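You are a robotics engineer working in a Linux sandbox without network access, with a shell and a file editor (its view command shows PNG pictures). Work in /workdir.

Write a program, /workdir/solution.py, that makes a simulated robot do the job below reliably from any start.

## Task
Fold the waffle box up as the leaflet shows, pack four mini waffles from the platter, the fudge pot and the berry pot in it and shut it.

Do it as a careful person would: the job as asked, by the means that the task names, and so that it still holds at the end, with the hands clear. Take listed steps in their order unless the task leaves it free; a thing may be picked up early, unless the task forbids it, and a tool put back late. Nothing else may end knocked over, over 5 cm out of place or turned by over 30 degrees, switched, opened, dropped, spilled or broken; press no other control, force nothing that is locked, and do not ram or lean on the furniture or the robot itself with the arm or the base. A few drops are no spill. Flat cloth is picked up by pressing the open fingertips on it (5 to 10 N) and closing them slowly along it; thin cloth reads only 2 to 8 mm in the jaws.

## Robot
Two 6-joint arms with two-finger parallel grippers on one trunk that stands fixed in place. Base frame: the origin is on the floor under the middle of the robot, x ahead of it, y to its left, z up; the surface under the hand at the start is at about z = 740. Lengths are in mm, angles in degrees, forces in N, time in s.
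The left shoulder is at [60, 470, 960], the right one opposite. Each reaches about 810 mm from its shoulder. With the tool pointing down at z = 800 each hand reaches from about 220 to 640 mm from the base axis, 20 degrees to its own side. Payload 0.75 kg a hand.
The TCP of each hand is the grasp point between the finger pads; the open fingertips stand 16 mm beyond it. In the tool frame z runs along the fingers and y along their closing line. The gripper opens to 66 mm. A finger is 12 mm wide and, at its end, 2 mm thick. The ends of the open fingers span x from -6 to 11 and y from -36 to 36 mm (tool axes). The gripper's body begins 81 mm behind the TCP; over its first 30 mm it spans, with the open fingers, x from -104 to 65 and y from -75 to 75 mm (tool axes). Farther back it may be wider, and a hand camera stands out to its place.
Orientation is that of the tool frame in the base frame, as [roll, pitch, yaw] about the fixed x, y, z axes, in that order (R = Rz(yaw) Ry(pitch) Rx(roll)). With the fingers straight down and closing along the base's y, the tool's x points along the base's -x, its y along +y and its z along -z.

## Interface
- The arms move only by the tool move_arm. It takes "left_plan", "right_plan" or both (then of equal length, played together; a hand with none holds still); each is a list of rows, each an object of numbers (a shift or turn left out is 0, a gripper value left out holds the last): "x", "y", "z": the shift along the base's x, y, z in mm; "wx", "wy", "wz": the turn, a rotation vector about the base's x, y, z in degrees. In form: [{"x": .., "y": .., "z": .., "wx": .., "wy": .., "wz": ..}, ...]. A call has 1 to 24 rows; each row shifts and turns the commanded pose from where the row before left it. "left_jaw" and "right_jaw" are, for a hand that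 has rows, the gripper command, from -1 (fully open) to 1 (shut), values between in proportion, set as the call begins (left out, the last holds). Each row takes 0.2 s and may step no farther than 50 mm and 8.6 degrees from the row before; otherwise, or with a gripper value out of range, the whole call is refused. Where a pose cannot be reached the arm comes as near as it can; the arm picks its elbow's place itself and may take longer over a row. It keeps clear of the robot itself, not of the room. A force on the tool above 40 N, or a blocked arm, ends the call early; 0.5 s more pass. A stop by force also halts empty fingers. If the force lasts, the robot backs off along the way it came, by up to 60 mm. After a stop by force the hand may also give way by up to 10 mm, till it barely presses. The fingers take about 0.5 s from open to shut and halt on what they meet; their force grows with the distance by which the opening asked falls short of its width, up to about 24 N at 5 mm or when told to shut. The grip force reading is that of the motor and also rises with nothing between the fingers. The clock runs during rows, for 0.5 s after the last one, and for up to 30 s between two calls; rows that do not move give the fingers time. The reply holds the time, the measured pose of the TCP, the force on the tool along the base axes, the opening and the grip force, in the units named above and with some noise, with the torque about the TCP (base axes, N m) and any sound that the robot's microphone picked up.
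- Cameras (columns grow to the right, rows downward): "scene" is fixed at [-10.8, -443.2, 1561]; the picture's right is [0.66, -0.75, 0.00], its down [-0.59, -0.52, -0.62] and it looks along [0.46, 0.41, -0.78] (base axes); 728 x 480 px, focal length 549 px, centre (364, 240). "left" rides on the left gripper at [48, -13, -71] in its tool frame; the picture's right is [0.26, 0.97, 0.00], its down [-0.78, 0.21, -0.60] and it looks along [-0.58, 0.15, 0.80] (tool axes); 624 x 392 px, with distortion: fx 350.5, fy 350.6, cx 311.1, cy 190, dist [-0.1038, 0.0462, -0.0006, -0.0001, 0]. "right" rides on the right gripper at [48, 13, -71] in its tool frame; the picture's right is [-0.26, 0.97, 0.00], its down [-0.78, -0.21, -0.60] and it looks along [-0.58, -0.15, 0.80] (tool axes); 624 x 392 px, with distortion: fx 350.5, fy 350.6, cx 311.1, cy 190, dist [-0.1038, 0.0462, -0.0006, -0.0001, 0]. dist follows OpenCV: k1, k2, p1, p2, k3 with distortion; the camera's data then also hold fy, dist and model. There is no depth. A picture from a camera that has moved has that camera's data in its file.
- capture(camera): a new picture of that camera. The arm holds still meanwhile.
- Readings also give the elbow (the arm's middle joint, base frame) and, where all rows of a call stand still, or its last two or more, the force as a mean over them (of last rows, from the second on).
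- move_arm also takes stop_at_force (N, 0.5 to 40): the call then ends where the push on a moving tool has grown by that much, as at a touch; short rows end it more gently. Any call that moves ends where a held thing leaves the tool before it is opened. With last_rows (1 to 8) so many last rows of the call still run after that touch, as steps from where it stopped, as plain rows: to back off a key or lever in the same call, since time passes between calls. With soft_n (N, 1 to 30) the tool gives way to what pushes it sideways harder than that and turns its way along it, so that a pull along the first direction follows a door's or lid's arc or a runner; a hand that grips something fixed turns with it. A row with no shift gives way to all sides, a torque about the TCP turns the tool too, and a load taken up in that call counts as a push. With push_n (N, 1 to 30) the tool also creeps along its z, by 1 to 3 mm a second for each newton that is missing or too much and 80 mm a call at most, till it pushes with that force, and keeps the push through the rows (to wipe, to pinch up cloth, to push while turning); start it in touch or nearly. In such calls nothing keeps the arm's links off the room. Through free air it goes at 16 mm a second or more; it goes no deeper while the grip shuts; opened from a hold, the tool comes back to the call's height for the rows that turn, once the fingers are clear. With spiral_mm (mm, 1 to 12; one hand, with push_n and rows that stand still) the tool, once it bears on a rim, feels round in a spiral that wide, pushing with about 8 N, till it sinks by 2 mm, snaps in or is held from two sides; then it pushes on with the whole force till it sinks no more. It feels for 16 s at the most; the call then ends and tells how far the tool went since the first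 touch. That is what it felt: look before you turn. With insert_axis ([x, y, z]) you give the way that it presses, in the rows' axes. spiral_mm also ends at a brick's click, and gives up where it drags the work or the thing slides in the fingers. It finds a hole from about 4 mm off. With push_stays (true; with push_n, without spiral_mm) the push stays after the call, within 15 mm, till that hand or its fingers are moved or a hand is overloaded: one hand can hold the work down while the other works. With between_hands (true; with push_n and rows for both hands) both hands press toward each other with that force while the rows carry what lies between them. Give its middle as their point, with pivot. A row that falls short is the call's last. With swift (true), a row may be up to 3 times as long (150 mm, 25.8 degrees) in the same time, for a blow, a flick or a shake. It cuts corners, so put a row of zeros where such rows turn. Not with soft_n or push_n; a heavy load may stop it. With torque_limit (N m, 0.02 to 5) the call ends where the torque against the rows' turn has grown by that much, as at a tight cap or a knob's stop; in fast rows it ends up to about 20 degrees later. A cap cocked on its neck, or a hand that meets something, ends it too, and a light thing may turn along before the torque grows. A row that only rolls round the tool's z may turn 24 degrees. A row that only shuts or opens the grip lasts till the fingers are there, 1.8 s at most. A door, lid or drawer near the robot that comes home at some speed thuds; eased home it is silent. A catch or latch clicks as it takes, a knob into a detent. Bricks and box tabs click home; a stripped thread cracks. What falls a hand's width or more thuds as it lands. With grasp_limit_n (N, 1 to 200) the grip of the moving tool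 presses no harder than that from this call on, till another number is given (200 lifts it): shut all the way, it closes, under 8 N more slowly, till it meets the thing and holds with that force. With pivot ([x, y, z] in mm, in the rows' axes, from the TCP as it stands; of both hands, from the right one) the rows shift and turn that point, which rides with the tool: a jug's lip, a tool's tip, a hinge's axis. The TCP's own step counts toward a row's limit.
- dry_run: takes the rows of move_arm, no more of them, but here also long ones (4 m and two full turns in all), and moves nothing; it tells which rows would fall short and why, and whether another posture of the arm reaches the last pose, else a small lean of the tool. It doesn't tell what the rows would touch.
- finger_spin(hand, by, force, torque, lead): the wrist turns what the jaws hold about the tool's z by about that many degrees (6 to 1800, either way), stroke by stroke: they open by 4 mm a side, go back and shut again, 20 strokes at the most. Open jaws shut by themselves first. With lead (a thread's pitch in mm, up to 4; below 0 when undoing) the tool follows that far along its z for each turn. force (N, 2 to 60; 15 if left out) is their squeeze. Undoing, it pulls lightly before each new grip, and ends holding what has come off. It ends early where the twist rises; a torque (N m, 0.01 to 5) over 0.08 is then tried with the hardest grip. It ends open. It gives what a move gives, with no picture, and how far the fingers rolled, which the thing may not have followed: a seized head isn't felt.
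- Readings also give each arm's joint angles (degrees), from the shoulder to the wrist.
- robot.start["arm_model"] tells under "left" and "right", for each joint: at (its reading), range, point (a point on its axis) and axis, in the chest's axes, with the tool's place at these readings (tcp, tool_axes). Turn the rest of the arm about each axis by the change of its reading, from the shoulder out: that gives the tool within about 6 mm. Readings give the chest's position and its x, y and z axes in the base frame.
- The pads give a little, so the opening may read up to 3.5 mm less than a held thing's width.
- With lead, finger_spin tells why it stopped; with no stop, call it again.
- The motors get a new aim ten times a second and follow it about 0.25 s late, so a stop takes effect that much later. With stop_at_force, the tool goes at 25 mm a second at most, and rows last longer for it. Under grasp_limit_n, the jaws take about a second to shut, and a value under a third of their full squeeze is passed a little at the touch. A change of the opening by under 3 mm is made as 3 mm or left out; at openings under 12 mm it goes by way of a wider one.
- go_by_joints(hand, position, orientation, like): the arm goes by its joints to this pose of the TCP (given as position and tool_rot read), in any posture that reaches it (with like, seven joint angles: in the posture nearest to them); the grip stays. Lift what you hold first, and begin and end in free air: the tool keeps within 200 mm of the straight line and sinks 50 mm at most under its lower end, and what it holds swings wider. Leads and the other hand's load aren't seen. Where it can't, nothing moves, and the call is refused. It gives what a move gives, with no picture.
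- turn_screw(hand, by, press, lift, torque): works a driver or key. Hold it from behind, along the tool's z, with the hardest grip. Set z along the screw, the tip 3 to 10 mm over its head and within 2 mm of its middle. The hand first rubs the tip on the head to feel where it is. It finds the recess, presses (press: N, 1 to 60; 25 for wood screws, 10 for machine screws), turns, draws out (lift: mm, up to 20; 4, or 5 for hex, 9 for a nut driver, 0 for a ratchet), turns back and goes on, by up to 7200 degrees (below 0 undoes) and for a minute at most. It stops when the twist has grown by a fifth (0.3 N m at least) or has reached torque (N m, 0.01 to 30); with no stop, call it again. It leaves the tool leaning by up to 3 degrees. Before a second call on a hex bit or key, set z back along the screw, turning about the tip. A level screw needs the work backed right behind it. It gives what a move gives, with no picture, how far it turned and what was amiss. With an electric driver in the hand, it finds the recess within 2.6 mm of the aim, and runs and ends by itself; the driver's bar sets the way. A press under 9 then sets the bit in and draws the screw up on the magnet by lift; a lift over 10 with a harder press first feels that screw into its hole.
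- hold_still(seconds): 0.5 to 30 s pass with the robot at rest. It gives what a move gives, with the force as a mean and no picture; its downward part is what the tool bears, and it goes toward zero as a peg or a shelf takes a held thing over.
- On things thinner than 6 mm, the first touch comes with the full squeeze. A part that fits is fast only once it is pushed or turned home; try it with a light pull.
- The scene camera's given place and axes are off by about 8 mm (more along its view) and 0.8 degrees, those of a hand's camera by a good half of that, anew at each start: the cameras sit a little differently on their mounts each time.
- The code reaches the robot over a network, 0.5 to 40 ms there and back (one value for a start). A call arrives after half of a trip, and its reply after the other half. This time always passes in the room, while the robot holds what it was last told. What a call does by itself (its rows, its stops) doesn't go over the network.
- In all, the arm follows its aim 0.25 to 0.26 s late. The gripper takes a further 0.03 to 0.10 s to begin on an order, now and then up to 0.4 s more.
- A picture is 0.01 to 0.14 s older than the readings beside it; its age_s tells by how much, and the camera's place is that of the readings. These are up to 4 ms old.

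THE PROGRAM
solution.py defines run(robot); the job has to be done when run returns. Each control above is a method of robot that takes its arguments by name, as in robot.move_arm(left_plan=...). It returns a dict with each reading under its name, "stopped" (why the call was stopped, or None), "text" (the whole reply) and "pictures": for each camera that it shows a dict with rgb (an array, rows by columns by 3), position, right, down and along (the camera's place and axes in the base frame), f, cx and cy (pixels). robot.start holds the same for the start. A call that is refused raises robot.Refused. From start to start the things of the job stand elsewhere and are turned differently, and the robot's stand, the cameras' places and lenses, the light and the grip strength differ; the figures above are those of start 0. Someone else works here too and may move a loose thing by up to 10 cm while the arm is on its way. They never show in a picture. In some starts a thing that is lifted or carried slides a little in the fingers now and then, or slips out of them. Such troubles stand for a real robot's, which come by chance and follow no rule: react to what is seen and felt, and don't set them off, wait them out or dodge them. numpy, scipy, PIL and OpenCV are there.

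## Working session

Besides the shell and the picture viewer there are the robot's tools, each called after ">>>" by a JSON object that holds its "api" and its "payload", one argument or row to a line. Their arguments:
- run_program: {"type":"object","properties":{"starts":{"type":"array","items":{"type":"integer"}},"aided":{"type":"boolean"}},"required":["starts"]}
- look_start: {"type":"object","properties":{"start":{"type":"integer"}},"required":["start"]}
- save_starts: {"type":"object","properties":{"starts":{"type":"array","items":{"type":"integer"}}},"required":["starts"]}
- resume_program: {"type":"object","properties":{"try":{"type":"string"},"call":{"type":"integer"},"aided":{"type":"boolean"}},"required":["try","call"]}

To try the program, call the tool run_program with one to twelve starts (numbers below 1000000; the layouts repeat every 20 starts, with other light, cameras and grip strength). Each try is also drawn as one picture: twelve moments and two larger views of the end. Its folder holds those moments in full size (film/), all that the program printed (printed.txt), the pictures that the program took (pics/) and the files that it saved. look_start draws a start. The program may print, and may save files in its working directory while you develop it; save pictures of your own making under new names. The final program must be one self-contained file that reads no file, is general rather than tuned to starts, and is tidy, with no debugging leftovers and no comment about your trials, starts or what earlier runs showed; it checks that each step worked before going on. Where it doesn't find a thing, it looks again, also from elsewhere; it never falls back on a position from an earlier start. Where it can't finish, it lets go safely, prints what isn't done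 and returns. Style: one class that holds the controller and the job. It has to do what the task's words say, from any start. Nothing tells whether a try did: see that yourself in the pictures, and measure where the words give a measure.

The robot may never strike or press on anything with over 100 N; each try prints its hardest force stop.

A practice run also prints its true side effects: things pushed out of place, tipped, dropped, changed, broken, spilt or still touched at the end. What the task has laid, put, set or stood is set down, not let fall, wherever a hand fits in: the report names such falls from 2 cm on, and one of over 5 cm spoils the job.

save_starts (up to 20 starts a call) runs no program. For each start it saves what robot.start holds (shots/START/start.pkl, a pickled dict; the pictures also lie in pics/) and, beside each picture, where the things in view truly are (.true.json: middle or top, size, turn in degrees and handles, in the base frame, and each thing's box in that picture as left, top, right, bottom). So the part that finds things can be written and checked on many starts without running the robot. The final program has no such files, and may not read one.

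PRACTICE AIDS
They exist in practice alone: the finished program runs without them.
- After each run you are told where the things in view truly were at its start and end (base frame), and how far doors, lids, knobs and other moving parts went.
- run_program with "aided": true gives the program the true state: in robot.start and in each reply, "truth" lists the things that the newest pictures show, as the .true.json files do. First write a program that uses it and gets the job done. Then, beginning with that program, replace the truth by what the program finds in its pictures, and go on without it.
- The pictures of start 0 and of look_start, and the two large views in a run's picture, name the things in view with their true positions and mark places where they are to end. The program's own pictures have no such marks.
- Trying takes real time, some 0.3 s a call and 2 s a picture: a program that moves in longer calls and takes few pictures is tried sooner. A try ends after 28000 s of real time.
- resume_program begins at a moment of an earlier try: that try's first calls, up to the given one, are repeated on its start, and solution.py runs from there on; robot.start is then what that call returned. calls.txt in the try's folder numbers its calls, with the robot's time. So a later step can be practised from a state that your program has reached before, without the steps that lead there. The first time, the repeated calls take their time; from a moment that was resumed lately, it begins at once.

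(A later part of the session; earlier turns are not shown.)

```bash
cd /workdir; cat dev/ctl.py; cat dev/exp.py
```

```text
from lib import *
SAG=np.array([0,.132,.156,1.1,.66,2.]); PLAY=np.array([.16,.19,.21,.17,.2,.15]); PLAYT=np.array([0,.072,.031,0,.1,0])
FLEX=np.array([0,0,0,0,.3,0]); LEVER=np.radians([600,600,450,100,200,20])
def load(h,q):
    g=SG[h]; A=Rz(g*q[0]); u=A@Ry(q[1])@np.array([60,0,300.]); F=A@Ry(q[1]+q[2]); G=F@Rz(g*q[3]); R=G@Ry(q[4])@Rz(g*q[5])
    m=lambda v,a: (a[1]*v[0]-a[0]*v[1])*9.81e-3
    hand=0.82*R@[-12,0,80]; fore=1.28*F[:,2]*300+hand; up=2.1*u+fore
    return np.array([0,m(up,A[:,1]),m(fore,A[:,1]),m(hand,g*F[:,2]),m(hand,G[:,1]),m(hand,g*R[:,2])])
GIVE=np.array([.6,.22,.2,1.1,.5,2.5])
def torque(h,q,F,at):
    g=SG[h]; A=Rz(g*q[0]); s0=np.array([60,-470*g,960.]); e=s0+A@Ry(q[1])@np.array([60,0,300.]); B=A@Ry(q[1]+q[2]); w=e+B[:,2]*300; G=B@Rz(g*q[3]); R=G@Ry(q[4])@Rz(g*q[5])
    p=w+R@(np.array(at)+[0,0,199.7])
    return np.array([a@np.cross(p-o,F) for a,o in ((g*A[:,2],s0),(A[:,1],s0),(A[:,1],e),(g*B[:,2],w),(G[:,1],w),(g*R[:,2],w))])/1000
KNOWN={(473,55):({'left':[-0.39,-0.19,0.28,0.68,-0.15,-2.88],'right':[-0.93,-0.26,0.04,2.87,0.29,-2.36]},(471.65,54.9,-14.12))}
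def tip(p,R,y=0,x=3.5): return np.array(p,float)-R@np.array([x,y,16.]),R
class Count:
    def __init__(c,robot): c._r=robot; c.n=0; c.Refused=robot.Refused; c.start=robot.start
    def __getattr__(c,k):
        f=getattr(c._r,k)
        def g(**kw): c.n+=1; return f(**kw)
        return g
class Ctl(Dev):
    def __init__(s,robot,state=None,calls=None):
        s.robot=robot=Count(robot); s.r=robot.start; s.log=[]; s.truth={}; s.note(robot.start)
        if state:
            s.__dict__.update(pickle.load(open(state,'rb'))); robot.n=calls or s.calls; return
        s.off,s.pose=KNOWN[tuple(int(v) for v in s.truth['waffle box']['centre'][:2])]
        s.cmd={}; s.aim={}; s.sign={h:np.zeros(6) for h in HANDS}; s.bias={h:np.zeros(6) for h in HANDS}
        for h in HANDS:
            p=[350,-SG[h]*300,980]
            s.r=robot.go_by_joints(hand=h,position=p,orientation=[180,0,180]); s.cmd[h]=[np.array(p,float),D]
        for h in HANDS: s.aim[h]=s.qt(h)
        s.calls=2; s.F={h:np.zeros(3) for h in HANDS}; s.at={h:np.array([1.5,0,16]) for h in HANDS}; s.eff={h:s.aim[h] for h in HANDS}
    def mark(s,name):
        import os; s.calls=s.robot.n; name+=os.path.basename(os.getcwd())[:3]
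        pickle.dump({k:getattr(s,k) for k in ('off','pose','cmd','aim','sign','bias','truth','r','calls','F','at','eff')},open(f'/workdir/marks/{name}.pkl','wb')); print('MARK',name,'call',s.calls)
    def W(s,x,y,z): return np.array([*s.pose[:2],740.])+Rz(s.pose[2])@np.array([x,y,z],float)
    def Bx(s,p): return Rz(-s.pose[2])@(np.array(p)-[*s.pose[:2],740.])
    def qt(s,h):
        q=s.q(h); q2=ik(h,s.pos(h),s.rot(h),q); q=q2 if q2 is not None and np.abs(q2-q).max()<.3 else q
        return q+s.off[h]+FLEX*load(h,q)
    def now(s,h): return fk(h,s.qt(h))
    def goal(s,h): return fk(h,s.aim[h])
    def tipnow(s,h,y=0): p,R=s.now(h); return s.Bx(p+R@[3.5,y,16])
    def order(s,h,q,e):
        T=load(h,q); return fk(h,e-s.off[h]-(FLEX+SAG)*T+s.sign[h]*(PLAY+PLAYT*np.abs(T))+s.bias[h])
    def play(s,Q,hold=0,quiet=True,F={},**kw):
        rows={}; cmds={}
        for h,qs in Q.items():
            rows[h]=[]; cmds[h]=[]; cur=s.cmd[h]; prev=s.eff[h]; F0=s.F[h]; s.F[h]=np.array(F.get(h,F0),float)
            for i,q in enumerate(qs):
                e=q+GIVE*torque(h,q,F0+(s.F[h]-F0)*(i+1)/len(qs),s.at[h])
                if margin(q)<1: raise RuntimeError(f'{h} unreachable {q}')
                if np.abs(e-prev).max()>16 or abs(q[4])<10: print('  WARN',h,q.round(),(e-prev).round())
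                dq=e-prev; flip=(np.abs(dq)>0.01)&(np.sign(dq)!=s.sign[h]); s.sign[h]=np.where(flip,np.sign(dq),s.sign[h]); s.bias[h]=s.bias[h]*np.exp(-np.abs(dq)/3); prev=e
                nxt=s.order(h,q,e); d=nxt[0]-cur[0]; o=logR(nxt[1]@cur[1].T); k=min(1,49/max(1e-9,np.linalg.norm(d)),8.5/max(1e-9,np.linalg.norm(o)))
                cur=[cur[0]+d*k,rv(o*k)@cur[1]]; rows[h].append(dict(zip(('x','y','z','wx','wy','wz'),map(float,np.r_[d,o]*k)))); cmds[h].append(cur)
            rows[h]+=[{}]*hold; s.aim[h]=q; s.eff[h]=e; s.cmd[h]=cur
        N=len(next(iter(rows.values())))
        for i in range(0,N,24):
            s.r=s.robot.move_arm(**{h+'_plan':rows[h][i:i+24] for h in rows},**kw)
            for k in s.r:
                if not k.startswith(('left_','right_','chest','left joints','right joints')) and k not in('stopped','text','t','truth','pictures','stops so far'): print('  NOTE',k,s.r[k])
            if 'out of reach' in s.r['text']: raise RuntimeError('fell short')
            if s.r['stopped']: break
        if s.r['stopped'] and 'left the tool' in s.r['text']:
            for h in HANDS: s.resync(h)
            return
        if s.r['stopped']:
            for h in Q: s.aim[h]=s.eff[h]=s.qt(h); s.bias[h]*=0; s.sign[h]=np.zeros(6); s.F[h]=np.zeros(3); s.cmd[h]=list(s.order(h,s.aim[h],s.aim[h]))
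        if not quiet:
            for h in Q: s.show(h)
    def resync(s,h):
        p,R=s.order(h,s.aim[h],s.eff[h]); s.r=s.robot.go_by_joints(hand=h,position=list(map(float,p)),orientation=list(map(float,Rot.from_matrix(R).as_euler('xyz',degrees=True)))); s.cmd[h]=[p,R]
    def show(s,h):
        (p,R),(P,G)=s.now(h),s.goal(h)
        print(f"t{s.r['t']}",h[0],'tip',s.Bx(p+R@[3.5,0,16]),'err',Rz(-s.pose[2])@(p+R@[3.5,0,16]-P-G@[3.5,0,16]),'F',(Rz(-s.pose[2])@s.force(h)).round().astype(int),'gap',s.r[h+'_finger_gap'],'q',s.q(h).round().astype(int))
    def move(s,v=25,w=6,rows=1,**kw):
        paths={h:kw.pop(h) for h in HANDS if h in kw}
        paths={h:p if isinstance(p,list) else [p] for h,p in paths.items()}
        Q={h:[] for h in paths}; cur={h:s.goal(h) for h in paths}
        for i in range(max(len(p) for p in paths.values())):
            st={}
            for h,p in paths.items():
                P,R=p[min(i,len(p)-1)]; P=cur[h][0] if P is None else np.array(P,float); R=cur[h][1] if R is None else R
                st[h]=(cur[h],P-cur[h][0],logR(R@cur[h][1].T)); cur[h]=(P,R)
            n=int(max([rows]+[np.ceil(max(np.linalg.norm(d)/v,np.linalg.norm(o)/w)) for _,d,o in st.values()]))
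            for h,((p0,R0),d,o) in st.items():
                for k in range(1,n+1):
                    q=ik(h,p0+d*k/n,rv(o*k/n)@R0,Q[h][-1] if Q[h] else s.aim[h])
                    if margin(q)<1: raise RuntimeError(f'{h} unreachable {p0+d*k/n} {q}')
                    Q[h].append(q)
        s.play(Q,**kw)
    def jmove(s,**kw):
        Q={}
        for h in HANDS:
            if h in kw:
                q1=ik(h,*kw.pop(h))
                if margin(q1)<1: raise RuntimeError(f'{h} unreachable {q1}')
                Q[h]=(s.aim[h],q1)
        n=1
        while True:
            P={h:[fk(h,a+(b-a)*k/n) for k in range(n+1)] for h,(a,b) in Q.items()}
            if all(np.linalg.norm(u[0]-v[0])<35 and np.linalg.norm(logR(u[1]@v[1].T))<7.5 for p in P.values() for u,v in zip(p,p[1:])): break
            n+=1
        s.play({h:[a+(b-a)*k/n for k in range(1,n+1)] for h,(a,b) in Q.items()},**kw)
    def settle(s,*hands,tol=0.8,n=4,quiet=True):
        for it in range(n):
            todo=[h for h in hands if np.linalg.norm(s.now(h)[0]-s.goal(h)[0])>tol]
            if not todo: break
            for h in todo:
                e=s.aim[h]-s.qt(h); act=np.abs(e)*LEVER>0.3; same=np.sign(e)==s.sign[h]
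                s.bias[h]=np.where(act,np.where(same,s.bias[h]+e,0.5*s.bias[h]),s.bias[h]); s.sign[h]=np.where(act,np.sign(e),s.sign[h])
            s.play({h:[s.aim[h]] for h in todo},quiet=quiet)
    def by(s,h,d,**kw): return s.move(**{h:(s.goal(h)[0]+Rz(s.pose[2])@np.array(d,float),None)},**kw)
    def pt(s,az,tilt,roll=0): return point(az+s.pose[2],tilt,roll)
    def state(s,tag='',cam='scene'):
        s.cap(cam); T={t['name'].replace('waffle box ',''):t for t in s.log[-1][3]}
        b=T.get('waffle box')
        print('  STATE',tag,b and (b['centre'],b['yaw'],b['tilt']),{''.join(w[0] for w in n.split())+('g' if 'wing' in n else ''):t['now'] for n,t in T.items() if 'now' in t and abs(t['now'])>0.5})
    def refresh(s):
        b=s.truth['waffle box']; s.pose=(b['centre'][0]-1.2,b['centre'][1],b['yaw'])
    def spat(s,x,y,z,az,tilt,roll=90,gap=66):
        R=s.pt(az,tilt,roll); return tip(s.W(x,y,z),R,y=-np.sign(R[2,1])*gap/2,x=1.5)
    def low(s,h):
        p,R=s.now(h); return s.Bx(p+R@[1.5,-np.sign(R[2,1])*s.r[h+'_finger_gap']/2,16])
from ctl import *
PIV={'left side':(-91.7,0),'right side':(91.7,0),'front wall':(0,-96.7),'back wall':(0,96.7)}
SHORT={'left side':'N','right side':'F','left front ear':'Nfe','right front ear':'Ffe','left back ear':'Nbe','right back ear':'Fbe','front wall':'fw','wall top':'top','inner wall':'in','back wall':'bw','lid':'lid','lid flap':'flap','left lid wing':'Nw','right lid wing':'Fw'}
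class Exp(Ctl):
    def look(s,tag='',cams=('scene',),quiet=False):
        T={}
        for c in cams:
            s.cap(c); T.update({t['name'].replace('waffle box ',''):t for t in s.log[-1][3]})
        A=[];B=[]
        for n,p in PIV.items():
            if n in T: A.append(p); B.append(T[n]['pivot'][:2])
        b=T.get('waffle box')
        if b:
            A.append((1.2,0)); B.append(b['centre'][:2]); A=np.array(A,float); B=np.array(B,float); a=A-A.mean(0); c=B-B.mean(0)
            y0=np.radians(b['yaw']); w=1e4
            yaw=np.arctan2((a[:,0]*c[:,1]-a[:,1]*c[:,0]).sum()+w*.3*np.sin(y0),(a*c).sum()+w*.3*np.cos(y0))
            o=B.mean(0)-Rz(np.degrees(yaw))[:2,:2]@A.mean(0); s.seen=(o[0],o[1],np.degrees(yaw))
        s.ang={SHORT[n]:t['now'] for n,t in s.truth.items() if n in SHORT}
        if not quiet: print(' ',tag,b and '(%.1f,%.1f,%.1f|%d)'%(*s.seen,b['tilt']),' '.join(f"{SHORT[n]}={t['now']:.0f}" for n,t in T.items() if n in SHORT and abs(t['now'])>1.5))
    def sync(s,tag='',**kw): s.look(tag,**kw); s.pose=s.seen
    def jaw(s,h,gap,limit=200,**kw): s.move(**{h:(None,None),h+'_jaw':1-gap/33},grasp_limit_n=limit,quiet=True,**kw)
    def gap(s,h): return s.r[h+'_finger_gap']
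    def rep(s,h,tag='',cams=None):
        p,R=s.now(h); g=s.gap(h)
        I=lambda v:','.join('%.0f'%x for x in v)
        print(tag,h[0],*[I(s.Bx(p+R@[1.5,k*g/2,16])) for k in (1,-1)[:1+(g>5)]],'F',I(Rz(-s.pose[2])@s.force(h)),'g',g,'%.0f'%s.r[h+'_finger_force'],end='')
        if cams is None: print()
        else: s.look('',cams)
    def up(s,h,z=60): s.move(**{h:(s.goal(h)[0]+[0,0,z],None)},quiet=True)
    def drag(s,target,N=10):
        R={'left':point(-45,10,0),'right':point(50,25,0)}; a={'left':(-30,190),'right':(-30,-110)}
        at={h:np.array([7.,0,16]) for h in HANDS}; s.at.update(at)
        P=lambda z: {h:tip(s.W(*a[h],z),R[h],x=7) for h in HANDS}
        s.jmove(**P(50),left_jaw=1,right_jaw=1); s.move(**P(12)); s.move(**P(4),v=4)
        s.move(**P(4),F={h:(0,0,-N) for h in HANDS},rows=3)
        p0=np.array(s.pose); A=P(4); way=[]
        for f in np.linspace(0,1,5)[1:]:
            s.pose=p0+(np.array(target)-p0)*f; way.append(P(4))
        F={h:unit(way[-1][h][0]-A[h][0])*0.45*N+[0,0,-N] for h in HANDS}
        s.move(**A,F=F,rows=2)
        s.move(**{h:[w[h] for w in way] for h in HANDS},v=10)
        s.rep('left'); s.rep('right')
        s.move(**P(4),F={h:(0,0,0) for h in HANDS},rows=2); s.move(**P(70))
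        s.sync('dragged')
    def pinchpose(s,h,o,out,d,z,a,gap=66,flip=False):
        """inner tip d inside hinge point o (box xy); out: azimuth of the flat panel; a: outer finger raised"""
        B=Rz(s.pose[2]); u=Rz(out)@[1,0,0]; ax=np.cross(u,[0,0,1]); sg=-1 if flip else 1
        R=B@rv(ax*a)@axes([0,0,-1],u*sg)
        return tip(s.W(o[0]-d*u[0],o[1]-d*u[1],z),R,y=-sg*gap/2,x=1.5)
    def press(s,h,N,at=None,rows=4):
        if at is not None: s.at[h]=np.array(at,float)
        s.move(**{h:(None,None)},F={h:(0,0,-N)},rows=rows)
    def hold(s,h,x,y,R,N=20,gap=66,z=3):
        c=[np.array([a,b,16]) for a in (-6,8.5) for b in (-gap/2-2,gap/2+2)]
        k=np.array([(R@v)[2] for v in c]); at=np.mean([v for v,u in zip(c,k) if u<k.min()+.1],0)
        P=lambda dz:(s.W(x,y,z+dz)-R@at,R)
        s.jmove(**{h:P(65),h+'_jaw':1-gap/33}); s.move(**{h:P(8)}); s.move(**{h:P(0)},v=4); s.press(h,N,at=at)
    def V(s,*v): return Rz(s.pose[2])@np.array(v,float)
    def raise_panel(s,h,o,out,L,flip,tag='',cams=None,tilts=(24,38),d0=9,T=0):
        sg=-1 if flip else 1
        P=lambda dd,z,a,g:s.pinchpose(h,o,out,dd,z,a,g,flip)
        def at(g): s.at[h]=np.array([1.5,-sg*g/2,16])
        g=min(66,L+d0+6); a0=-np.degrees(3/g)
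        s.jmove(**{h:P(d0,70,a0,g),h+'_jaw':1-g/33}); s.move(**{h:P(d0,10,a0,g)}); s.settle(h); G=g
        for c,A in enumerate(tilts):
            dd=d0 if c==0 else 6; g=G
            at(g); s.move(**{h:P(dd,3,a0,g)},v=3); s.press(h,18)
            g=dd+L-(0 if c==0 else 1); at(g); s.move(**{h:P(dd,3,a0,g),h+'_jaw':1-(g-8)/33},grasp_limit_n=10 if c==0 else 14,rows=5)
            g=s.gap(h); at(g); cams and s.rep(h,f'{tag} sq{c}')
            s.move(**{h:[P(dd,3,a,g) for a in np.linspace(a0,A,9)[1:]]},w=2.5); s.rep(h,f'{tag} tilt{c}',cams)
            if T: s.robot.hold_still(seconds=T)
            g=min(66,s.gap(h)+5); s.move(**{h:[P(dd,3,A-4,g),P(dd,3,A-8,g),P(dd,4,A-8,g)],h+'_jaw':1-g/33},F={h:(0,0,0)},grasp_limit_n=200,w=4)
            g=G; at(g); s.move(**{h:[P(dd,6,a,g) for a in np.linspace(A-8,0,4)],h+'_jaw':1-g/33},w=5)
            if cams: s.sync(f'{tag} back{c}',cams=cams)
    def rise(s,h,o,out,L,flip,th,tag='',cams=None):
        P=lambda dd,z,a,g:s.pinchpose(h,o,out,dd,z,a,g,flip)
        e=L*np.sin(np.radians(th)); g=L*np.cos(np.radians(th))+2
        s.move(**{h:P(2,3.5,0,s.gap(h))}); s.at[h]=np.array([1.5,0,16])
        s.move(**{h:P(1,3.5,0,g+1),h+'_jaw':1-(g+1)/33},F={h:(0,0,-3)},rows=3)
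        for g in np.linspace(g,0,7)[1:]:
            a=np.arctan2(e,g); r=L-np.hypot(e,g)
            s.move(**{h:P(-r*np.cos(a)+1.5*np.sin(a),3+r*np.sin(a),0,g+3),h+'_jaw':1-(g+3*(g>0))/33},rows=2); s.rep(h,f'{tag} rise',cams)
        return r
    def bendpose(s,o,out,flip,th,r):
        B=Rz(s.pose[2]); u=Rz(out)@[1,0,0]; ax=np.cross(u,[0,0,1]); R=B@rv(ax*(th-90))@axes([0,0,-1],u*(-1 if flip else 1))
        return s.W(o[0],o[1],1.5)-R@np.array([1.5,0,16+r]),R
    def carry(s,h,o,out,flip,r,target):
        p0=np.array(s.pose); way=[]
        for f in np.linspace(0,1,6)[1:]:
            s.pose=p0+(np.array(target)-p0)*f; way.append(s.bendpose(o,out,flip,90,r+.5))
        s.move(**{h:way},v=12,w=3,F={h:(0,0,0)})
    def bend(s,h,o,out,flip,r,A,T,tag='',cams=None):
        B=lambda a,r=r:s.bendpose(o,out,flip,a,r)
        s.move(**{h:[B(a) for a in np.linspace(90,A,8)[1:]]},w=4,F={h:(0,0,-5)}); s.rep(h,tag+' bent',cams)
        for t in (T/2,T/2): s.robot.hold_still(seconds=t)
        s.move(**{h:[B(a) for a in np.linspace(A,.6*A+3,8)[1:]]},w=5,F={h:(0,0,0)})
        s.move(**{h:B(.6*A+3),h+'_jaw':1-25/33},rows=3); s.move(**{h:B(.6*A+3,90)})
        if cams: s.sync(tag+' rest',cams=cams)
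    def unhold(s,h,z=70):
        s.move(**{h:(None,None)},F={h:(0,0,0)},rows=2); s.up(h,z)
    def park(s,h): s.jmove(**{h:((330,-SG[h]*330,930),D)})
    def ear(s,h,sx,sy,A=137,T=30,tag='',cams=None,lean=12,z=20,r=42,g=17):
        def P(a,z=z,g=g,back=0,k=1):
            ln=lean*np.clip(a/90,0,1)*k; a=np.radians(a); u=np.array([-sx*np.sin(a),sy*np.cos(a),0]); n=np.array([-sx*np.cos(a),-sy*np.sin(a),0])
            b=min(a,np.radians(122)); ub=np.array([-sx*np.sin(b),sy*np.cos(b),0])
            R=Rz(s.pose[2])@rv(np.cross([0,0,-1],n)*ln)@np.c_[ub,np.cross([0,0,-1],ub),[0,0,-1]]
            at=np.array([1.5,-np.sign(R[:,1]@s.V(*n))*g/2,16]); s.at[h]=at
            p=np.array([sx*94,sy*93.2,z])+u*r-n*(1.5+back)
            return s.W(*p)-R@at,R
        def F(a,f): a=np.radians(a); return s.V(-sx*np.cos(a),-sy*np.sin(a),0)*f
        s.jmove(**{h:P(0,100,30,15),h+'_jaw':1-30/33}); s.move(**{h:P(0,z,30,15)}); s.move(**{h:P(0,z,g,6),h+'_jaw':1-g/33},rows=2)
        for a0,a1 in ((0,45),(45,90),(90,A)):
            s.move(**{h:[P(a) for a in np.linspace(a0,a1,4)]},v=8,F={h:F(a1,a1/70)}); s.rep(h,f'{tag} {a1}',cams)
        s.robot.hold_still(seconds=T)
        s.move(**{h:[P(a) for a in np.linspace(A,85,5)[1:]]},v=10,F={h:(0,0,0)}); s.move(**{h:P(85,z,34,14),h+'_jaw':1-34/33},rows=2); s.move(**{h:P(85,100,34,14)})
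        if cams: s.sync(tag+' rest',cams=cams)
    def forkpose(s,h,o,out,flip,th,r,t,g,zo=0):
        """outer fingertip on the outer face of a panel standing at th, r from the hinge; tool tilted t inward"""
        B=Rz(s.pose[2]); u=Rz(out)@[1,0,0]; ax=np.cross(u,[0,0,1]); sg=-1 if flip else 1; R=B@rv(ax*t)@axes([0,0,-1],u*sg)
        Q=rv(ax*th); n=Q@[0,0,-1]; p=np.array([o[0],o[1],1.5+zo])+Q@u*r+n*1.5
        s.at[h]=np.array([1.5,sg*g/2,16]); s.n=-B@n
        return s.W(*p)-R@s.at[h],R
    def overbend(s,h,o,out,flip,r,A,T,tag='',cams=None,t=40,g=12,f=4):
        B=lambda a,r=r:s.bendpose(o,out,flip,a,r); K=lambda a,t=t,g=g:s.forkpose(h,o,out,flip,a,r,t,g)
        s.move(**{h:[B(a) for a in np.linspace(90,90+t,6)[1:]]},w=5,F={h:(0,0,-5)}); s.rep(h,tag+' bent',cams)
        s.move(**{h:K(92+t),h+'_jaw':1-g/33},rows=2,F={h:s.n*f})
        s.move(**{h:[K(a) for a in np.linspace(92+t,A,4)[1:]]},v=5,F={h:s.n*f}); s.rep(h,tag+' over',cams); s.settle(h); s.rep(h,tag+' over',cams)
        s.robot.hold_still(seconds=T)
        s.move(**{h:[K(a,min(t,a-90)) for a in np.linspace(A,.6*A,8)[1:]]},w=5,F={h:(0,0,0)})
        s.move(**{h:B(.6*A),h+'_jaw':1-25/33},rows=3); s.move(**{h:B(.6*A,90)})
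        if cams: s.sync(tag+' rest',cams=cams)
    def clamp(s,h,o,out,flip,r,th=90,g=30):
        B=lambda r:s.bendpose(o,out,flip,th,r); s.at[h]=np.array([1.5,0,16])
        s.jmove(**{h:B(100),h+'_jaw':1-g/33}); s.move(**{h:B(r)}); s.settle(h); s.move(**{h:B(r),h+'_jaw':1},rows=4)
    def unclamp(s,h,g=25):
        s.move(**{h:(None,None),h+'_jaw':1-g/33},rows=3,F={h:(0,0,0)}); p,R=s.goal(h); s.move(**{h:(p-R[:,2]*70,R)})
    def earpose(s,sx,sy,a,z,r=40,flip=1,lean=0):
        a=np.radians(a); u=np.array([-sx*np.sin(a),sy*np.cos(a),0])
        R=Rz(s.pose[2])@rv(np.cross([0,0,-1],u)*lean)@np.c_[flip*u,np.cross([0,0,-1],flip*u),[0,0,-1]]
        return s.W(*(np.array([sx*91.7,sy*93.2,z])+u*r))-R@np.array([1.5,0,16]),R
    def ear2(s,h,sx,sy,A=145,T=30,a0=0,z=33,flip=1,tag='',cams=None):
        P=lambda a,z=z:s.earpose(sx,sy,a,z,flip=flip); s.at[h]=np.array([1.5,0,16])
        s.jmove(**{h:P(a0,100),h+'_jaw':1-36/33}); s.move(**{h:P(a0)}); s.settle(h); s.move(**{h:P(a0),h+'_jaw':1},rows=4); s.rep(h,'clamp',cams)
        for b0,b1 in ((a0,90),(90,A)):
            s.move(**{h:[P(a) for a in np.linspace(b0,b1,7)]},w=6); s.rep(h,f'{tag} {b1}',cams)
        s.robot.hold_still(seconds=T)
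        s.move(**{h:[P(a) for a in np.linspace(A,.6*A,5)[1:]]},w=7); s.move(**{h:P(.6*A),h+'_jaw':1-22/33},rows=3); s.move(**{h:P(.6*A,100)})
        if cams: s.sync(tag+' rest',cams=cams)
    def corner(s,al): a=np.radians(al); return np.array([-96.7-57.5*np.cos(a),1.5+57.5*np.sin(a)])
    def rollpose(s,h,y,z,t,g,X=0):
        R=s.pt(90,t,0)@Rz(90); R=R if R[0,0]*s.goal(h)[1][0,0]>0 else R@Rz(180)
        at=np.array([1.5,-np.sign((s.V(0,1,1))@R[:,1])*(g/2),16]); s.at[h]=at
        return s.W(X,y,z)-R@at,R
    def panelR(s,out,flip,a,lean=0):
        u=Rz(out)@[1,0,0]; ax=np.cross(u,[0,0,1]); sg=-1 if flip else 1
        return Rz(s.pose[2])@rv(ax*a)@rv(u*lean)@axes([0,0,-1],u*sg)
    def bp(s,o,out,flip,th,r,lean=0,dz=0):
        u=Rz(out)@[1,0,0]; ax=np.cross(u,[0,0,1]); R=s.panelR(out,flip,th-90,lean)
        return s.W(*(np.array([o[0],o[1],1.5+dz])+rv(ax*th)@u*r))-R@np.array([1.5,0,16]),R
    def scoop(s,h,o,out,L,flip,th0,tau,tag='',cams=None,zt=3.5,lean=0):
        u=Rz(out)@[1,0,0]; ax=np.cross(u,[0,0,1]); sg=-1 if flip else 1; R=s.panelR(out,flip,-tau,lean)
        t=np.radians(tau); dv=-np.sin(t)*u-[0,0,np.cos(t)]; c=-np.cos(t)*u+[0,0,np.sin(t)]; extra=14
        zt+=7*np.sin(np.radians(abs(lean)))+extra/2*np.sin(t)
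        E=lambda th:np.array([o[0],o[1],1.5])+rv(ax*th)@(u*L-[0,0,1.5])
        eng=(E(th0)[2]-zt)/np.cos(t); G=lambda th:(3+eng*np.cos(np.radians(th+tau)))/np.sin(np.radians(th+tau))
        g=G(th0)+extra; s.at[h]=np.array([1.5,0,16]); Z=np.array([0,0,1.])
        P=lambda th,off=0*Z:(s.W(*(E(th)+dv*eng+c*G(th)/2+off))-R@s.at[h],R)
        s.move(**{h:[(s.goal(h)[0]+[0,0,25],None),P(th0,-dv*35)],h+'_jaw':1-g/33})
        s.move(**{h:P(th0,-dv*5)}); s.settle(h); s.move(**{h:P(th0)},v=3); s.rep(h,tag+' under',cams)
        s.move(**{h:P(th0),h+'_jaw':1},rows=2); s.rep(h,tag+' wedge',cams)
        s.move(**{h:[P(a) for a in np.linspace(th0,90-tau,5)[1:]]}); r=L-eng; s.rep(h,f'{tag} shut r={r:.0f}',cams)
        return r
    def slide(s,h,P,target):
        p0=np.array(s.pose); way=[]
        for f in np.linspace(0,1,6)[1:]:
            s.pose=p0+(np.array(target)-p0)*f; way.append(P())
        s.move(**{h:way},v=12,w=3,F={h:(0,0,0)})
    def dry(s,**T):
        rows={}
        for h,ps in T.items():
            cur=s.cmd[h]; rows[h+'_plan']=[]
            for p,R in ps:
                rows[h+'_plan'].append(dict(zip(('x','y','z','wx','wy','wz'),map(float,np.r_[p-cur[0],logR(R@cur[1].T)])))); cur=(p,R)
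        try: return s.robot.dry_run(**rows)['text']
        except s.robot.Refused as e: return 'REF '+str(e)
    def yz(s,y,z,phi,X=0,flip=1,lean=0,at=(1.5,0,16)):
        """tool point 'at' on (X,y,z); tool comes from direction phi (0=+Y, 90=above); closing line in the YZ plane"""
        a=np.radians(phi); d=np.array([0,np.cos(a),np.sin(a)]); n=np.array([0,-np.sin(a),np.cos(a)])
        R=Rz(s.pose[2])@rv(n*lean)@axes(-d,n*flip)
        return s.W(X,y,z)-R@np.array(at,float),R
    @staticmethod
    def chain(b,l,f,r):
        e=lambda a:np.array([np.cos(np.radians(a)),np.sin(np.radians(a))])
        return np.array([96.7,1.5])+51.1*e(b)+183.2*e(b+l)+r*e(b+l+f)
    def tray(s,z,g=0):
        p=np.array([0,-98.2,0])+Rx(g)@[0,4.9,z]
        return tip(s.W(*p),Rz(s.pose[2])@Rx(g)@point(90,0,90),x=1.5)
    def wingpose(s,sx,th,b,flip,psi=25,back=0,r=30,S=198):
        b=np.radians(b); th=np.radians(th); psi=np.radians(psi)
        e=np.array([0,np.cos(b),np.sin(b)]); n=np.array([0,-np.sin(b),np.cos(b)]); u=np.array([sx*np.cos(th),0,0])+np.sin(th)*n
        d=np.cos(psi)*e+np.sin(psi)*u; R=Rz(s.pose[2])@axes(-d,flip*np.cross(e,u))
        return s.W(*(np.array([sx*87.3,96.7,1.5])+S*e+r*u+back*d))-R@np.array([1.5,0,16]),R
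```

```bash
cd /workdir; for n in 025 037 047 051 063 067 069 070; do d=$(ls -d runs/${n}_*); echo "=== $d"; tail -n +2 $d/solution.py | grep -v '^from\|^import\|^sys'; done
```

```text
=== runs/025_start3
def run(robot):
    d=Exp(robot); h='left'
    d.drag((385,70,0))
    d.jmove(right=(np.array([330,-250,950.]),D))
    P=lambda dd,z,a,gap=66: d.pinchpose(h,(91.7,60),0,dd,z,a,gap)
    d.jmove(left=P(11,60,-2),left_jaw=-1); d.sync('',cams=('scene','left'))
    d.mark('c')
    d.move(left=P(11,12,-2.6)); d.settle(h)
    d.move(left=P(11,3.5,-2.6),v=4); d.press(h,20,at=(1.5,-33,16)); d.rep(h,'down',['left'])
    d.jaw(h,46,10); d.rep(h,'shut',['left'])
    for A in (10,20,30,40,50):
        d.move(left=P(11,3.5+A/30,A,gap=60)); d.rep(h,A,['left'])
    d.press(h,0); d.jaw(h,66); d.rep(h,'open',['left']); d.up(h); d.sync('free',cams=('scene','left'))
    d.mark('d')
    d.save()
=== runs/037_start3
def run(robot):
    d=Exp(robot,'/workdir/marks/a036.pkl'); h='left'; cams=['left','scene']
    o,out,flip=(-91.7,70),180,True; r=29
    d.carry(h,o,out,flip,r,(385,75,0)); d.rep(h,'carried',cams)
    d.bend(h,o,out,flip,r,135,40,'N',cams)
    o,out,flip=(91.7,70),0,False
    d.raise_panel(h,o,out,51,flip,'F',cams)
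    r=d.rise(h,o,out,51,flip,26,'F'); d.look('',cams)
    d.bend(h,o,out,flip,r,135,40,'F',cams)
    d.mark('a')
    d.hold('left',0,45,d.pt(-90,35,0),20); cams=['right','scene']; d.sync(cams=cams)
    d.ear('right',1,-1,tag='Ffe',cams=cams)
    d.ear('right',-1,-1,tag='Nfe',cams=cams)
    d.mark('b')
    d.save()
=== runs/047_start3
def run(robot):
    d=Exp(robot,'/workdir/marks/a037.pkl'); cams=['left','scene']
    h='left'; d.sync('',cams=cams)
    for o,out,flip in (((-91.7,70),180,True),((91.7,70),0,False)):
        d.clamp(h,o,out,flip,33,83); d.rep(h,'clamp',cams)
        if out==0: d.carry(h,o,out,flip,33,(358,50,-8))
        d.bend(h,o,out,flip,33,145,30,'',cams)
    d.mark('a')
    d.hold('left',0,50,d.pt(-90,35,0),20); cams=['right','scene']; d.sync('',cams=cams)
    d.ear2('right',1,-1,a0=-8,flip=1,cams=cams); d.ear2('right',-1,-1,a0=-8,flip=-1,cams=cams)
    d.mark('b')
=== runs/051_start3
def run(robot):
    d=Exp(robot,'/workdir/marks/a047.pkl'); cams=['right','scene']
    HR=lambda:d.pt(-90,37,180)
    d.hold('left',0,58,HR(),20); d.sync('',cams=cams)
    d.ear2('right',1,-1,A=147,a0=-8,flip=1); d.ear2('right',-1,-1,A=147,a0=-8,flip=1)
    h='right'; X=13; o,out,flip=(X,-154.4),-90,True; ln=17
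    d.unhold('left'); d.sync('',cams=cams); d.mark('b')
    d.raise_panel(h,(0,-153),out,49.6,flip,'in',None,tilts=(26,38,38),d0=5,T=6); d.sync('',cams=cams)
    th=d.ang['in']+d.ang['top']+d.ang['fw']
    r=d.scoop(h,o,out,48.2,flip,th,35,'in',cams,lean=ln)
    B=lambda a,r=r:d.bp(o,out,flip,a,r,ln)
    d.move(right=[B(a) for a in (65,75,90)],w=6); d.slide(h,lambda:B(90),(350,15,0)); d.rep(h,'carried',cams); d.mark('c')
    d.move(right=[B(a) for a in np.linspace(90,137,6)],w=5,F={h:(0,0,-4)}); d.rep(h,'bent',cams); d.robot.hold_still(seconds=30)
    d.move(right=[B(a) for a in np.linspace(137,85,6)],w=6,F={h:(0,0,0)}); d.slide(h,lambda:B(85),(358,50,-3))
    d.hold('left',0,58,HR(),20); d.look('held',cams=cams); d.mark('d')
    def Kc(al,t,r=r): y,z=d.corner(al); return d.bp((X,y),out,flip,90+t,r,ln,z-1.5)
    d.move(right=[Kc(a,min(a*.8-5,24)) for a in np.linspace(0,44,7)],v=8); d.rep(h,'carried',cams)
    d.robot.hold_still(seconds=15)
    d.move(right=[Kc(a,a*.5) for a in (36,30,22)],v=8); d.move(right=Kc(22,11),right_jaw=1-30/33,rows=3); d.move(right=Kc(22,11,80),right_jaw=-1); d.sync('rest',cams=cams)
    A=lambda *a:d.rollpose(h,*a)
    def O(al,r): a=np.radians(al); return -96.7-r*np.cos(a)-1.5*np.sin(a),1.5+r*np.sin(a)-1.5*np.cos(a)
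    d.move(right=A(-170,70,30,66)); d.move(right=A(-165,12,42,66)); d.move(right=A(-145,9,45,66),v=8)
    for al in (30,50,70,86):
        a=np.radians(al); d.move(right=A(*O(al,45),45,66),F={h:d.V(0,np.sin(a),np.cos(a))*2.5},v=6)
    d.rep(h,al,cams); d.mark('h')
=== runs/063_start3
def run(robot):
    d=Exp(robot,'/workdir/marks/b051.pkl'); cams=['right','scene']
    h='right'; out,flip=-90,True
    d.hold('left',0,58,d.pt(-90,37,180),20); d.sync('held',cams=cams)
    d.raise_panel(h,(0,-147.6),out,55,flip,'in',['scene'],tilts=(26,38,38),d0=4.5,T=6); d.sync('',cams=cams); d.mark('p')
    A=lambda *a:d.rollpose(h,*a,X=0)
    def O(al,ph,s):
        a=np.radians(al); b=np.radians(al+ph); return -96.7-50.9*np.cos(a)-s*np.cos(b)-1.5*np.sin(b),1.5+50.9*np.sin(a)+s*np.sin(b)-1.5*np.cos(b)
    d.move(right=A(-170,70,10,66),right_jaw=-1); d.move(right=A(-215,50,35,66)); d.move(right=A(-212,14,45,66)); d.move(right=A(-185,9,45,66),v=8); d.rep(h,'under',cams)
    for al,ph,t in ((0,42,45),(20,44,45),(45,44,45),(70,44,42),(89,44,35),(90,65,30),(90,85,22),(90,100,15)):
        b=np.radians(al+ph); d.move(right=A(*O(al,ph,32),t,66),F={h:d.V(0,np.sin(b),np.cos(b))*(1.5 if al<80 else 3.5)},v=6); d.rep(h,(al,ph),cams)
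    d.mark('q'); d.robot.hold_still(seconds=15)
    d.move(right=[A(*O(al,ph,32),30,66) for al,ph in ((85,85),(75,70),(60,60),(45,55))],F={h:(0,0,0)},v=8); d.rep(h,'rest',cams); d.mark('r')
=== runs/067_start3
def run(robot):
    d=Exp(robot,'/workdir/marks/r063.pkl'); cams=['right','scene']
    h='right'
    A=lambda *a:d.rollpose(h,*a,X=0)
    def still(n,**kw):
        d.r=d.robot.move_arm(right_plan=[{}]*n,**kw); print([(k,v) for k,v in d.r.items() if 'sound' in k or 'click' in str(v)[:2000] and k!='text'],end='')
    def I(y,z,t,g):
        p=A(y-g*np.cos(np.radians(t)),z-g*np.sin(np.radians(t)),t,g); d.at[h][1]*=-1; return p
    def O(al,ph,s):
        a=np.radians(al); b=np.radians(al+ph); return -96.7-50.9*np.cos(a)-s*np.cos(b)-1.5*np.sin(b),1.5+50.9*np.sin(a)+s*np.sin(b)-1.5*np.cos(b)
    d.move(right=[I(-75,112,25,66),I(-145,112,25,66),I(-140,82,25,66)])
    for al,ph in ((60,55),(88,65),(90,92)):
        b=np.radians(al+ph); d.move(right=I(*O(al,ph,45),25,66),F={h:d.V(0,np.sin(b),np.cos(b))*(1.5 if al<80 else 3)},v=6)
    d.move(right=I(-51,52,10,51),right_jaw=1-51/33,rows=4,w=4); G=51
    for ps in (12,24,36,46,55,63,69):
        a=np.radians(ps); s=40+ps/30; y,z=-89.9+s*np.cos(a)+1.5*np.sin(a),52.4-s*np.sin(a)+1.5*np.cos(a); g=y+98.5
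        d.move(right=I(y,z,max(0,10-ps/3),g),right_jaw=1-G/33,rows=3,w=4,F={h:(0,0,-5)}); d.settle(h,n=1,tol=2); d.rep(h,(ps,round(y),round(z)),cams); G=g
    d.mark('i')
    d.move(right=A(-98.5,10,0,G),right_jaw=1-G/33,rows=3); d.settle(h,n=2,tol=1.5); d.rep(h,'low',cams)
    d.move(right=A(-98.2,10,0,10),right_jaw=1,rows=3,F={h:(0,0,0)}); d.rep(h,'sq',cams)
    for i in range(2): still(10); d.rep(h,'shut',cams)
    d.rep('left'); d.mark('j')
    still(10,right_jaw=0); d.rep(h,'open',cams); d.mark('k')
=== runs/069_start3
def run(robot):
    d=Exp(robot,'/workdir/marks/j067.pkl'); cams=['right','scene']
    h='right'
    A=lambda *a:d.rollpose(h,*a,X=0)
    def still(n,**kw):
        d.r=d.robot.move_arm(right_plan=[{}]*n,**kw); print([(k,v) for k,v in d.r.items() if 'sound' in k or 'click' in str(v)[:2000] and k!='text'],end='')
    def ang(): print('   ',{k:d.ang[k] for k in ('fw','top','in','Nfe','Ffe')})
    for f in (12,8,5,3,2):
        still(12,right_jaw=1,grasp_limit_n=f); d.rep(h,f,cams); ang()
    d.mark('m')
    d.move(right=A(-98.2,8,0,10),rows=5,F={h:(0,0,-8)}); d.rep(h,'down',cams); ang()
    still(10,right_jaw=0); d.rep(h,'open',cams); ang(); d.mark('k')
=== runs/070_start3
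def run(robot):
    d=Exp(robot,'/workdir/marks/k069.pkl'); cams=['right','scene']
    h='right'
    def ang(): print('   ',{k:d.ang[k] for k in ('fw','top','in','N','F')})
    A=lambda *a:d.rollpose(h,*a,X=0)
    d.move(right=A(-108,20,0,33),F={h:(0,0,0)},grasp_limit_n=200); d.move(right=A(-108,80,0,33))
    R=d.pt(90,0,0); d.at[h]=np.array([3.5,0,16]); P=lambda z:tip(d.W(0,-92,z),R)
    d.move(right=P(75),right_jaw=-1); d.move(right=P(62)); d.settle(h); d.move(right=P(57),v=3)
    d.move(right=P(55),F={h:(0,0,-15)},rows=5); d.rep(h,'press',cams); ang()
    d.move(right=P(57),F={h:(0,0,0)},rows=2); d.move(right=P(100)); d.robot.hold_still(seconds=5); d.rep(h,'up',cams); ang()
    d.unhold('left',90); d.move(right=P(100)); d.jmove(left=d.earpose(-1,1,-8,110)); d.sync('',cams=['left','scene']); d.mark('l')
    for X in (0,55,-55):
      for rs in (1,-1):
        Rr=d.pt(90,0,90*rs); pr=tip(d.W(X,-93.3,25),Rr)
        o=[]
        for sx in (-1,1):
            for fl in (1,-1):
                L=[d.earpose(sx,1,a,33,flip=fl) for a in (-8,45,100,147)]
                t=d.dry(left=L,right=[pr]*4); o.append('ok' if 'every row' in t else t[-60:].replace('\n',' '))
        print(X,rs,'cam',d.Bx(pr[0]+Rr[:,0]*50)[0].round(),o)
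```

```bash
cd /workdir; for n in 071 081 082 076 078 079 080; do d=$(ls -d runs/${n}_*); echo "=== $d"; tail -n +2 $d/solution.py | grep -v '^from\|^import\|^sys'; done
```

```text
=== runs/071_start3
def run(robot):
    d=Exp(robot,'/workdir/marks/l070.pkl'); cams=['left','scene']
    h='right'; C=lambda z:tip(d.W(0,-93.3,z),d.pt(90,0,90),x=1.5); d.at[h]=np.array([1.5,0,16])
    d.move(right=C(90),right_jaw=1-36/33); d.move(right=C(25)); d.settle(h); d.move(right=C(25),right_jaw=1,rows=5); d.press(h,12); d.rep(h,'clamped',cams)
    d.ear2('left',-1,1,A=147,a0=-8,flip=-1,tag='Nbe',cams=cams)
    d.ear2('left',1,1,A=147,a0=-8,flip=1,tag='Fbe',cams=cams)
    d.jmove(left=((300,330,900),D)); d.press(h,0); d.slide(h,lambda:C(25.5),(400,30,15)); d.move(right=C(25),right_jaw=1-30/33,rows=3); d.move(right=C(100)); d.park(h); d.sync('moved',cams=cams); d.mark('m')
=== runs/081_start3
def run(robot):
    d=Exp(robot,'/workdir/marks/m072.pkl'); cams=['right','scene']
    h='right'; C=d.tray; d.at[h]=np.array([1.5,0,16]); d.at['left']=np.array([1.5,0,16])
    d.jmove(right=C(100),right_jaw=1-36/33); d.move(right=C(25)); d.settle(h); d.move(right=C(25),right_jaw=1,rows=5)
    d.slide(h,lambda:C(25.5),(385,50,-15))
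    d.jmove(left=d.yz(450,140,25,flip=-1,lean=15),left_jaw=-1); d.sync('slid',cams=cams)
    d.move(right=C(25,15),w=2.5)
    def A(g,b,r=22,f=0,phi=None):
        H=(np.array([0,-98.2,0])+Rx(g)@[0,194.9,1.5])[1:]; p=d.chain(b,0,f,r)-[96.7,1.5]+H
        return d.yz(*p,b+f if phi is None else phi,flip=-1,lean=15)
    d.move(left=[A(14,11.5,90,phi=20),A(14,11.5,22,phi=20)]); d.settle('left'); d.move(left=A(14,11.5,22,phi=20),left_jaw=1,rows=5); d.rep('left','clamp',cams)
    d.move(left=[A(g*14/15,b,21) for g,b in ((10,20),(5,28),(0,36))],right=[C(25,g) for g in (10,5,0)],w=3); d.press('right',10)
    d.move(left=[A(0,b,21) for b in np.linspace(36,97,9)[1:]],w=5); d.rep('left','up',cams); d.robot.hold_still(seconds=30)
    d.move(left=[A(0,b) for b in np.linspace(97,40,7)[1:]],w=5); d.move(left=A(0,40),left_jaw=-1,rows=3); d.move(left=A(0,38,100)); d.sync('rest',cams=cams); d.mark('q')
    b=(d.truth['lid flap']['pivot'][2]-741.5)/234.3; b=np.degrees(np.arcsin(b)); print('beta',b)
    h='left'; P=lambda t,back=0:d.wingpose(-1,t,b,-1,back=back)
    d.jmove(left=P(0,90)); d.move(left=P(0)); d.settle(h); d.move(left=P(0),left_jaw=1,rows=5); d.rep(h,'clamp',cams); d.mark('c')
    for t0,t1 in ((0,90),(90,130),(130,156)):
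        d.move(left=[P(t) for t in np.linspace(t0,t1,7)[1:]],w=6); d.rep(h,f'wing {t1}',['left']+cams)
    d.robot.hold_still(seconds=30)
    d.move(left=[P(t) for t in np.linspace(156,92,7)[1:]],w=6); d.move(left=P(92),left_jaw=1-25/33,rows=3); d.move(left=P(92,80)); d.sync('rest',cams=['left']+cams); d.mark('n')
=== runs/082_start3
def run(robot):
    d=Exp(robot,'/workdir/marks/n081.pkl'); cams=['left','right','scene']
    h='right'; C=d.tray
    def beta():
        d.sync('look',cams=cams); t=d.truth['lid']; b=np.degrees(np.arcsin((t['centre'][2]-741.5)/143)); print('beta',b,d.truth['lid flap']['centre'],d.ang['flap']); return b
    d.jmove(left=d.yz(380,260,50,flip=-1),left_jaw=-1); beta()
    d.move(right=C(25),F={h:(0,0,0)},rows=2); d.slide(h,lambda:C(25.5),(355,55,5)); d.press('right',10); b=beta()
    h='left'; P=lambda t,back=0,b=b:d.wingpose(1,t,b,-1,back=back)
    d.jmove(left=P(0,80)); d.move(left=P(0)); d.settle(h); d.move(left=P(0),left_jaw=1,rows=5); d.rep(h,'clamp',cams); d.mark('c')
    for t0,t1 in ((0,90),(90,130),(130,156)):
        d.move(left=[P(t,0,33) for t in np.linspace(t0,t1,7)[1:]],w=6); d.rep(h,f'wing {t1}',cams)
    d.robot.hold_still(seconds=30)
    d.move(left=[P(t,0,33) for t in np.linspace(156,92,7)[1:]],w=6); d.move(left=P(92),left_jaw=1-25/33,rows=3); d.move(left=P(92,80)); d.sync('rest',cams=cams); d.mark('n')
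    d.jmove(left=d.yz(380,260,50,flip=-1),left_jaw=-1); b=beta(); f0=d.ang['flap']
    A=lambda b,r=22,f=0:d.yz(*d.chain(b,0,f,r),b+f,flip=-1,lean=15)
    d.move(left=[A(b,90,f0),A(b,22,f0)]); d.settle('left'); d.move(left=A(b,22,f0),left_jaw=1,rows=5); d.rep('left','clamp',cams)
    d.move(left=[A(45,f=f) for f in np.linspace(0,105,11)],w=5); d.rep('left','flap',cams)
    d.robot.hold_still(seconds=15)
    d.move(left=[A(45,f=f) for f in np.linspace(105,62,6)[1:]],w=6); d.move(left=A(42,f=62),left_jaw=1-25/33,rows=3); d.move(left=A(42,100,62)); beta()
    d.mark('r')
=== runs/076_start3
def run(robot):
    d=Exp(robot,'/workdir/marks/r074.pkl'); cams=['left','right','scene']; h='right'
    d.up('left',40); d.park('left'); d.slide(h,lambda:d.tray(25.5),(365,-30,5)); d.unclamp('right',30); d.sync('',cams=cams)
    goods=[((399,-221),-96,(-55.5,36),52),((484,-234),-100,(55.5,36),52),((569,-246),-89,(0,36),46),((387,-305),-101,(-55.5,-30),52),((472,-317),-95,(55.5,-30),52),((557,-329),-90,(0,-30),46)]
    for p,yaw,(x,y),w in goods:
        R=point(yaw+90,15,0); zg=11 if w==52 else 17
        P=lambda z:tip([*p,748+zg+z],R,x=3.5); Q=lambda z:tip(d.W(x,y,3+zg+z),d.pt(0,15,0),x=3.5)
        d.jmove(right=P(75),right_jaw=-1); d.move(right=P(30)); d.settle(h); d.move(right=P(0),v=12); d.settle(h)
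        d.move(right=P(0),right_jaw=1,grasp_limit_n=4,rows=7); d.rep(h,'grip')
        d.move(right=P(60)); d.jmove(right=Q(65)); d.cap('right'); d.move(right=Q(30)); d.settle(h); d.move(right=Q(3),v=10); d.settle(h); d.move(right=Q(0),v=2); d.rep(h,'down')
        d.move(right=Q(0),right_jaw=1-(w+8)/33,rows=3); d.move(right=Q(70)); d.cap('right')
        print([(t['name'][:5],d.Bx(t['centre']).round(),t['yaw']) for t in d.log[-1][3] if 'box' not in t['name'] and 'centre' in t and abs(d.Bx(t['centre'])[1])<95])
    d.jmove(right=tip(d.W(-40,-130,150),d.pt(90,20,0))); d.sync('',cams=cams); d.mark('u')
=== runs/078_start3
def run(robot):
    d=Exp(robot,'/workdir/marks/v077.pkl'); cams=['right','scene']; h='right'
    e=lambda a:np.array([np.cos(np.radians(a)),np.sin(np.radians(a))])
    Rr=lambda p,phi,g=40,k=-1:d.yz(*p,phi,flip=-1,at=(1.5,k*g/2,16))
    Lf=lambda p,phi,k,g=66:d.yz(*p,phi,flip=-1,at=(1.5,k*g/2,16))
    d.jmove(right=Rr((-140,110),135,0),right_jaw=1); d.move(right=Rr((-120,25),145,0)); d.move(right=Rr((-100,25),145,0),v=5); d.settle('right')
    H=np.array([96.7,1.5]); B=lambda b,s:H+s*e(b)+1.5*e(b-90)
    d.jmove(left=Lf((380,230),50,-1),left_jaw=-1); d.move(left=[Lf((350,105),15,-1),Lf(B(30,200),15,-1)])
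    d.move(left=[Lf(B(b,s),p,-1) for b,s,p in ((40,185,18),(55,160,22),(75,130,28),(90,105,28))],v=15); d.rep('left','upright',cams); d.mark('w')
    K=np.array([96.7,52.6]); Lp=lambda lam,s:K+s*e(180-lam)+1.5*e(90-lam)
    d.move(left=Lf((114,38),28,1),v=6); d.rep('left','near',cams)
    d.move(left=Lf((98.2,35),28,1),v=5); d.rep('left','corner',cams); d.mark('s')
    for p in (36,44,50):
        d.move(left=Lf((98.2,35),p,1),w=3); d.rep('left',f'phi {p}',cams)
    d.settle('left'); d.rep('left',f'settled',cams)
    d.move(right=Rr((-140,30),145,0)); d.move(right=Rr((-150,120),130,0),right_jaw=1-40/33); d.rep('left',f'right away',cams)
    d.mark('t')
=== runs/079_start3
def run(robot):
    d=Exp(robot,'/workdir/marks/t077.pkl'); cams=['right','scene']; h='right'
    e=lambda a:np.array([np.cos(np.radians(a)),np.sin(np.radians(a))])
    Rr=lambda p,phi,g=40,k=-1:d.yz(*p,phi,flip=-1,at=(1.5,k*g/2,16))
    Lf=lambda p,phi,k,g=66:d.yz(*p,phi,flip=-1,at=(1.5,k*g/2,16))
    d.pose=(380.6,-18.2,1.2)
    d.move(left=Lf((88,60),68,1),w=4); d.resync('left'); d.move(left=Lf((110,60),70,1),v=6); d.rep('left','a',cams)
    d.move(left=[Lf((106,38),55,1),Lf((98.2,35),50,1)],v=6); d.rep('left','b',cams)
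    d.move(right=Rr((-170,50),140),v=10); d.resync('right'); d.move(right=Rr((-150,130),120)); d.sync('right away',cams=cams); d.mark('t')
    K=np.array([96.7,52.6])
    def corner(lam,f,back=0,g=40,r=20):
        C=K+183.2*e(180-lam); fd=180-lam+f
        return Rr(C+r*e(fd)+1.5*e(fd-90)+back*e(135-lam),135-lam,g)
    d.move(right=corner(25,70,25)); d.settle('right')
    for lam,f in ((24,75),(22,92),(20,108),(14,108),(9,108)):
        d.move(right=corner(lam,f),v=4); d.rep('right',f'{lam} {f}',cams)
    d.mark('x')
=== runs/080_start3
def run(robot):
    d=Exp(robot,'/workdir/marks/x079.pkl'); cams=['right','scene']; h='right'
    Rr=lambda p,phi,g=40,k=-1:d.yz(*p,phi,flip=-1,at=(1.5,k*g/2,16))
    Lf=lambda p,phi,k,g=66:d.yz(*p,phi,flip=-1,at=(1.5,k*g/2,16))
    d.move(right=[Rr((-53,81),115,40,1),Rr((-53,76),100,40,1),Rr((-53,70),90,40,1)],w=4); d.rep(h,'vert',cams)
    d.move(right=Rr((-53,54),90,40,1),v=3); d.at[h]=np.array([1.5,0,16]); d.press(h,5); d.rep(h,'down',cams); d.mark('y')
    d.robot.hold_still(seconds=30); d.rep(h,'held',cams)
    d.unhold(h,60); d.rep(h,'right off',cams); d.robot.hold_still(seconds=5); d.rep(h,'right off',cams)
    d.move(left=Lf((115,45),50,1),v=4); d.move(left=Lf((170,110),50,1)); d.rep(h,'left off',cams)
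    for k in range(2): d.robot.hold_still(seconds=30); d.rep(h,'wait',cams)
    d.mark('z')
```

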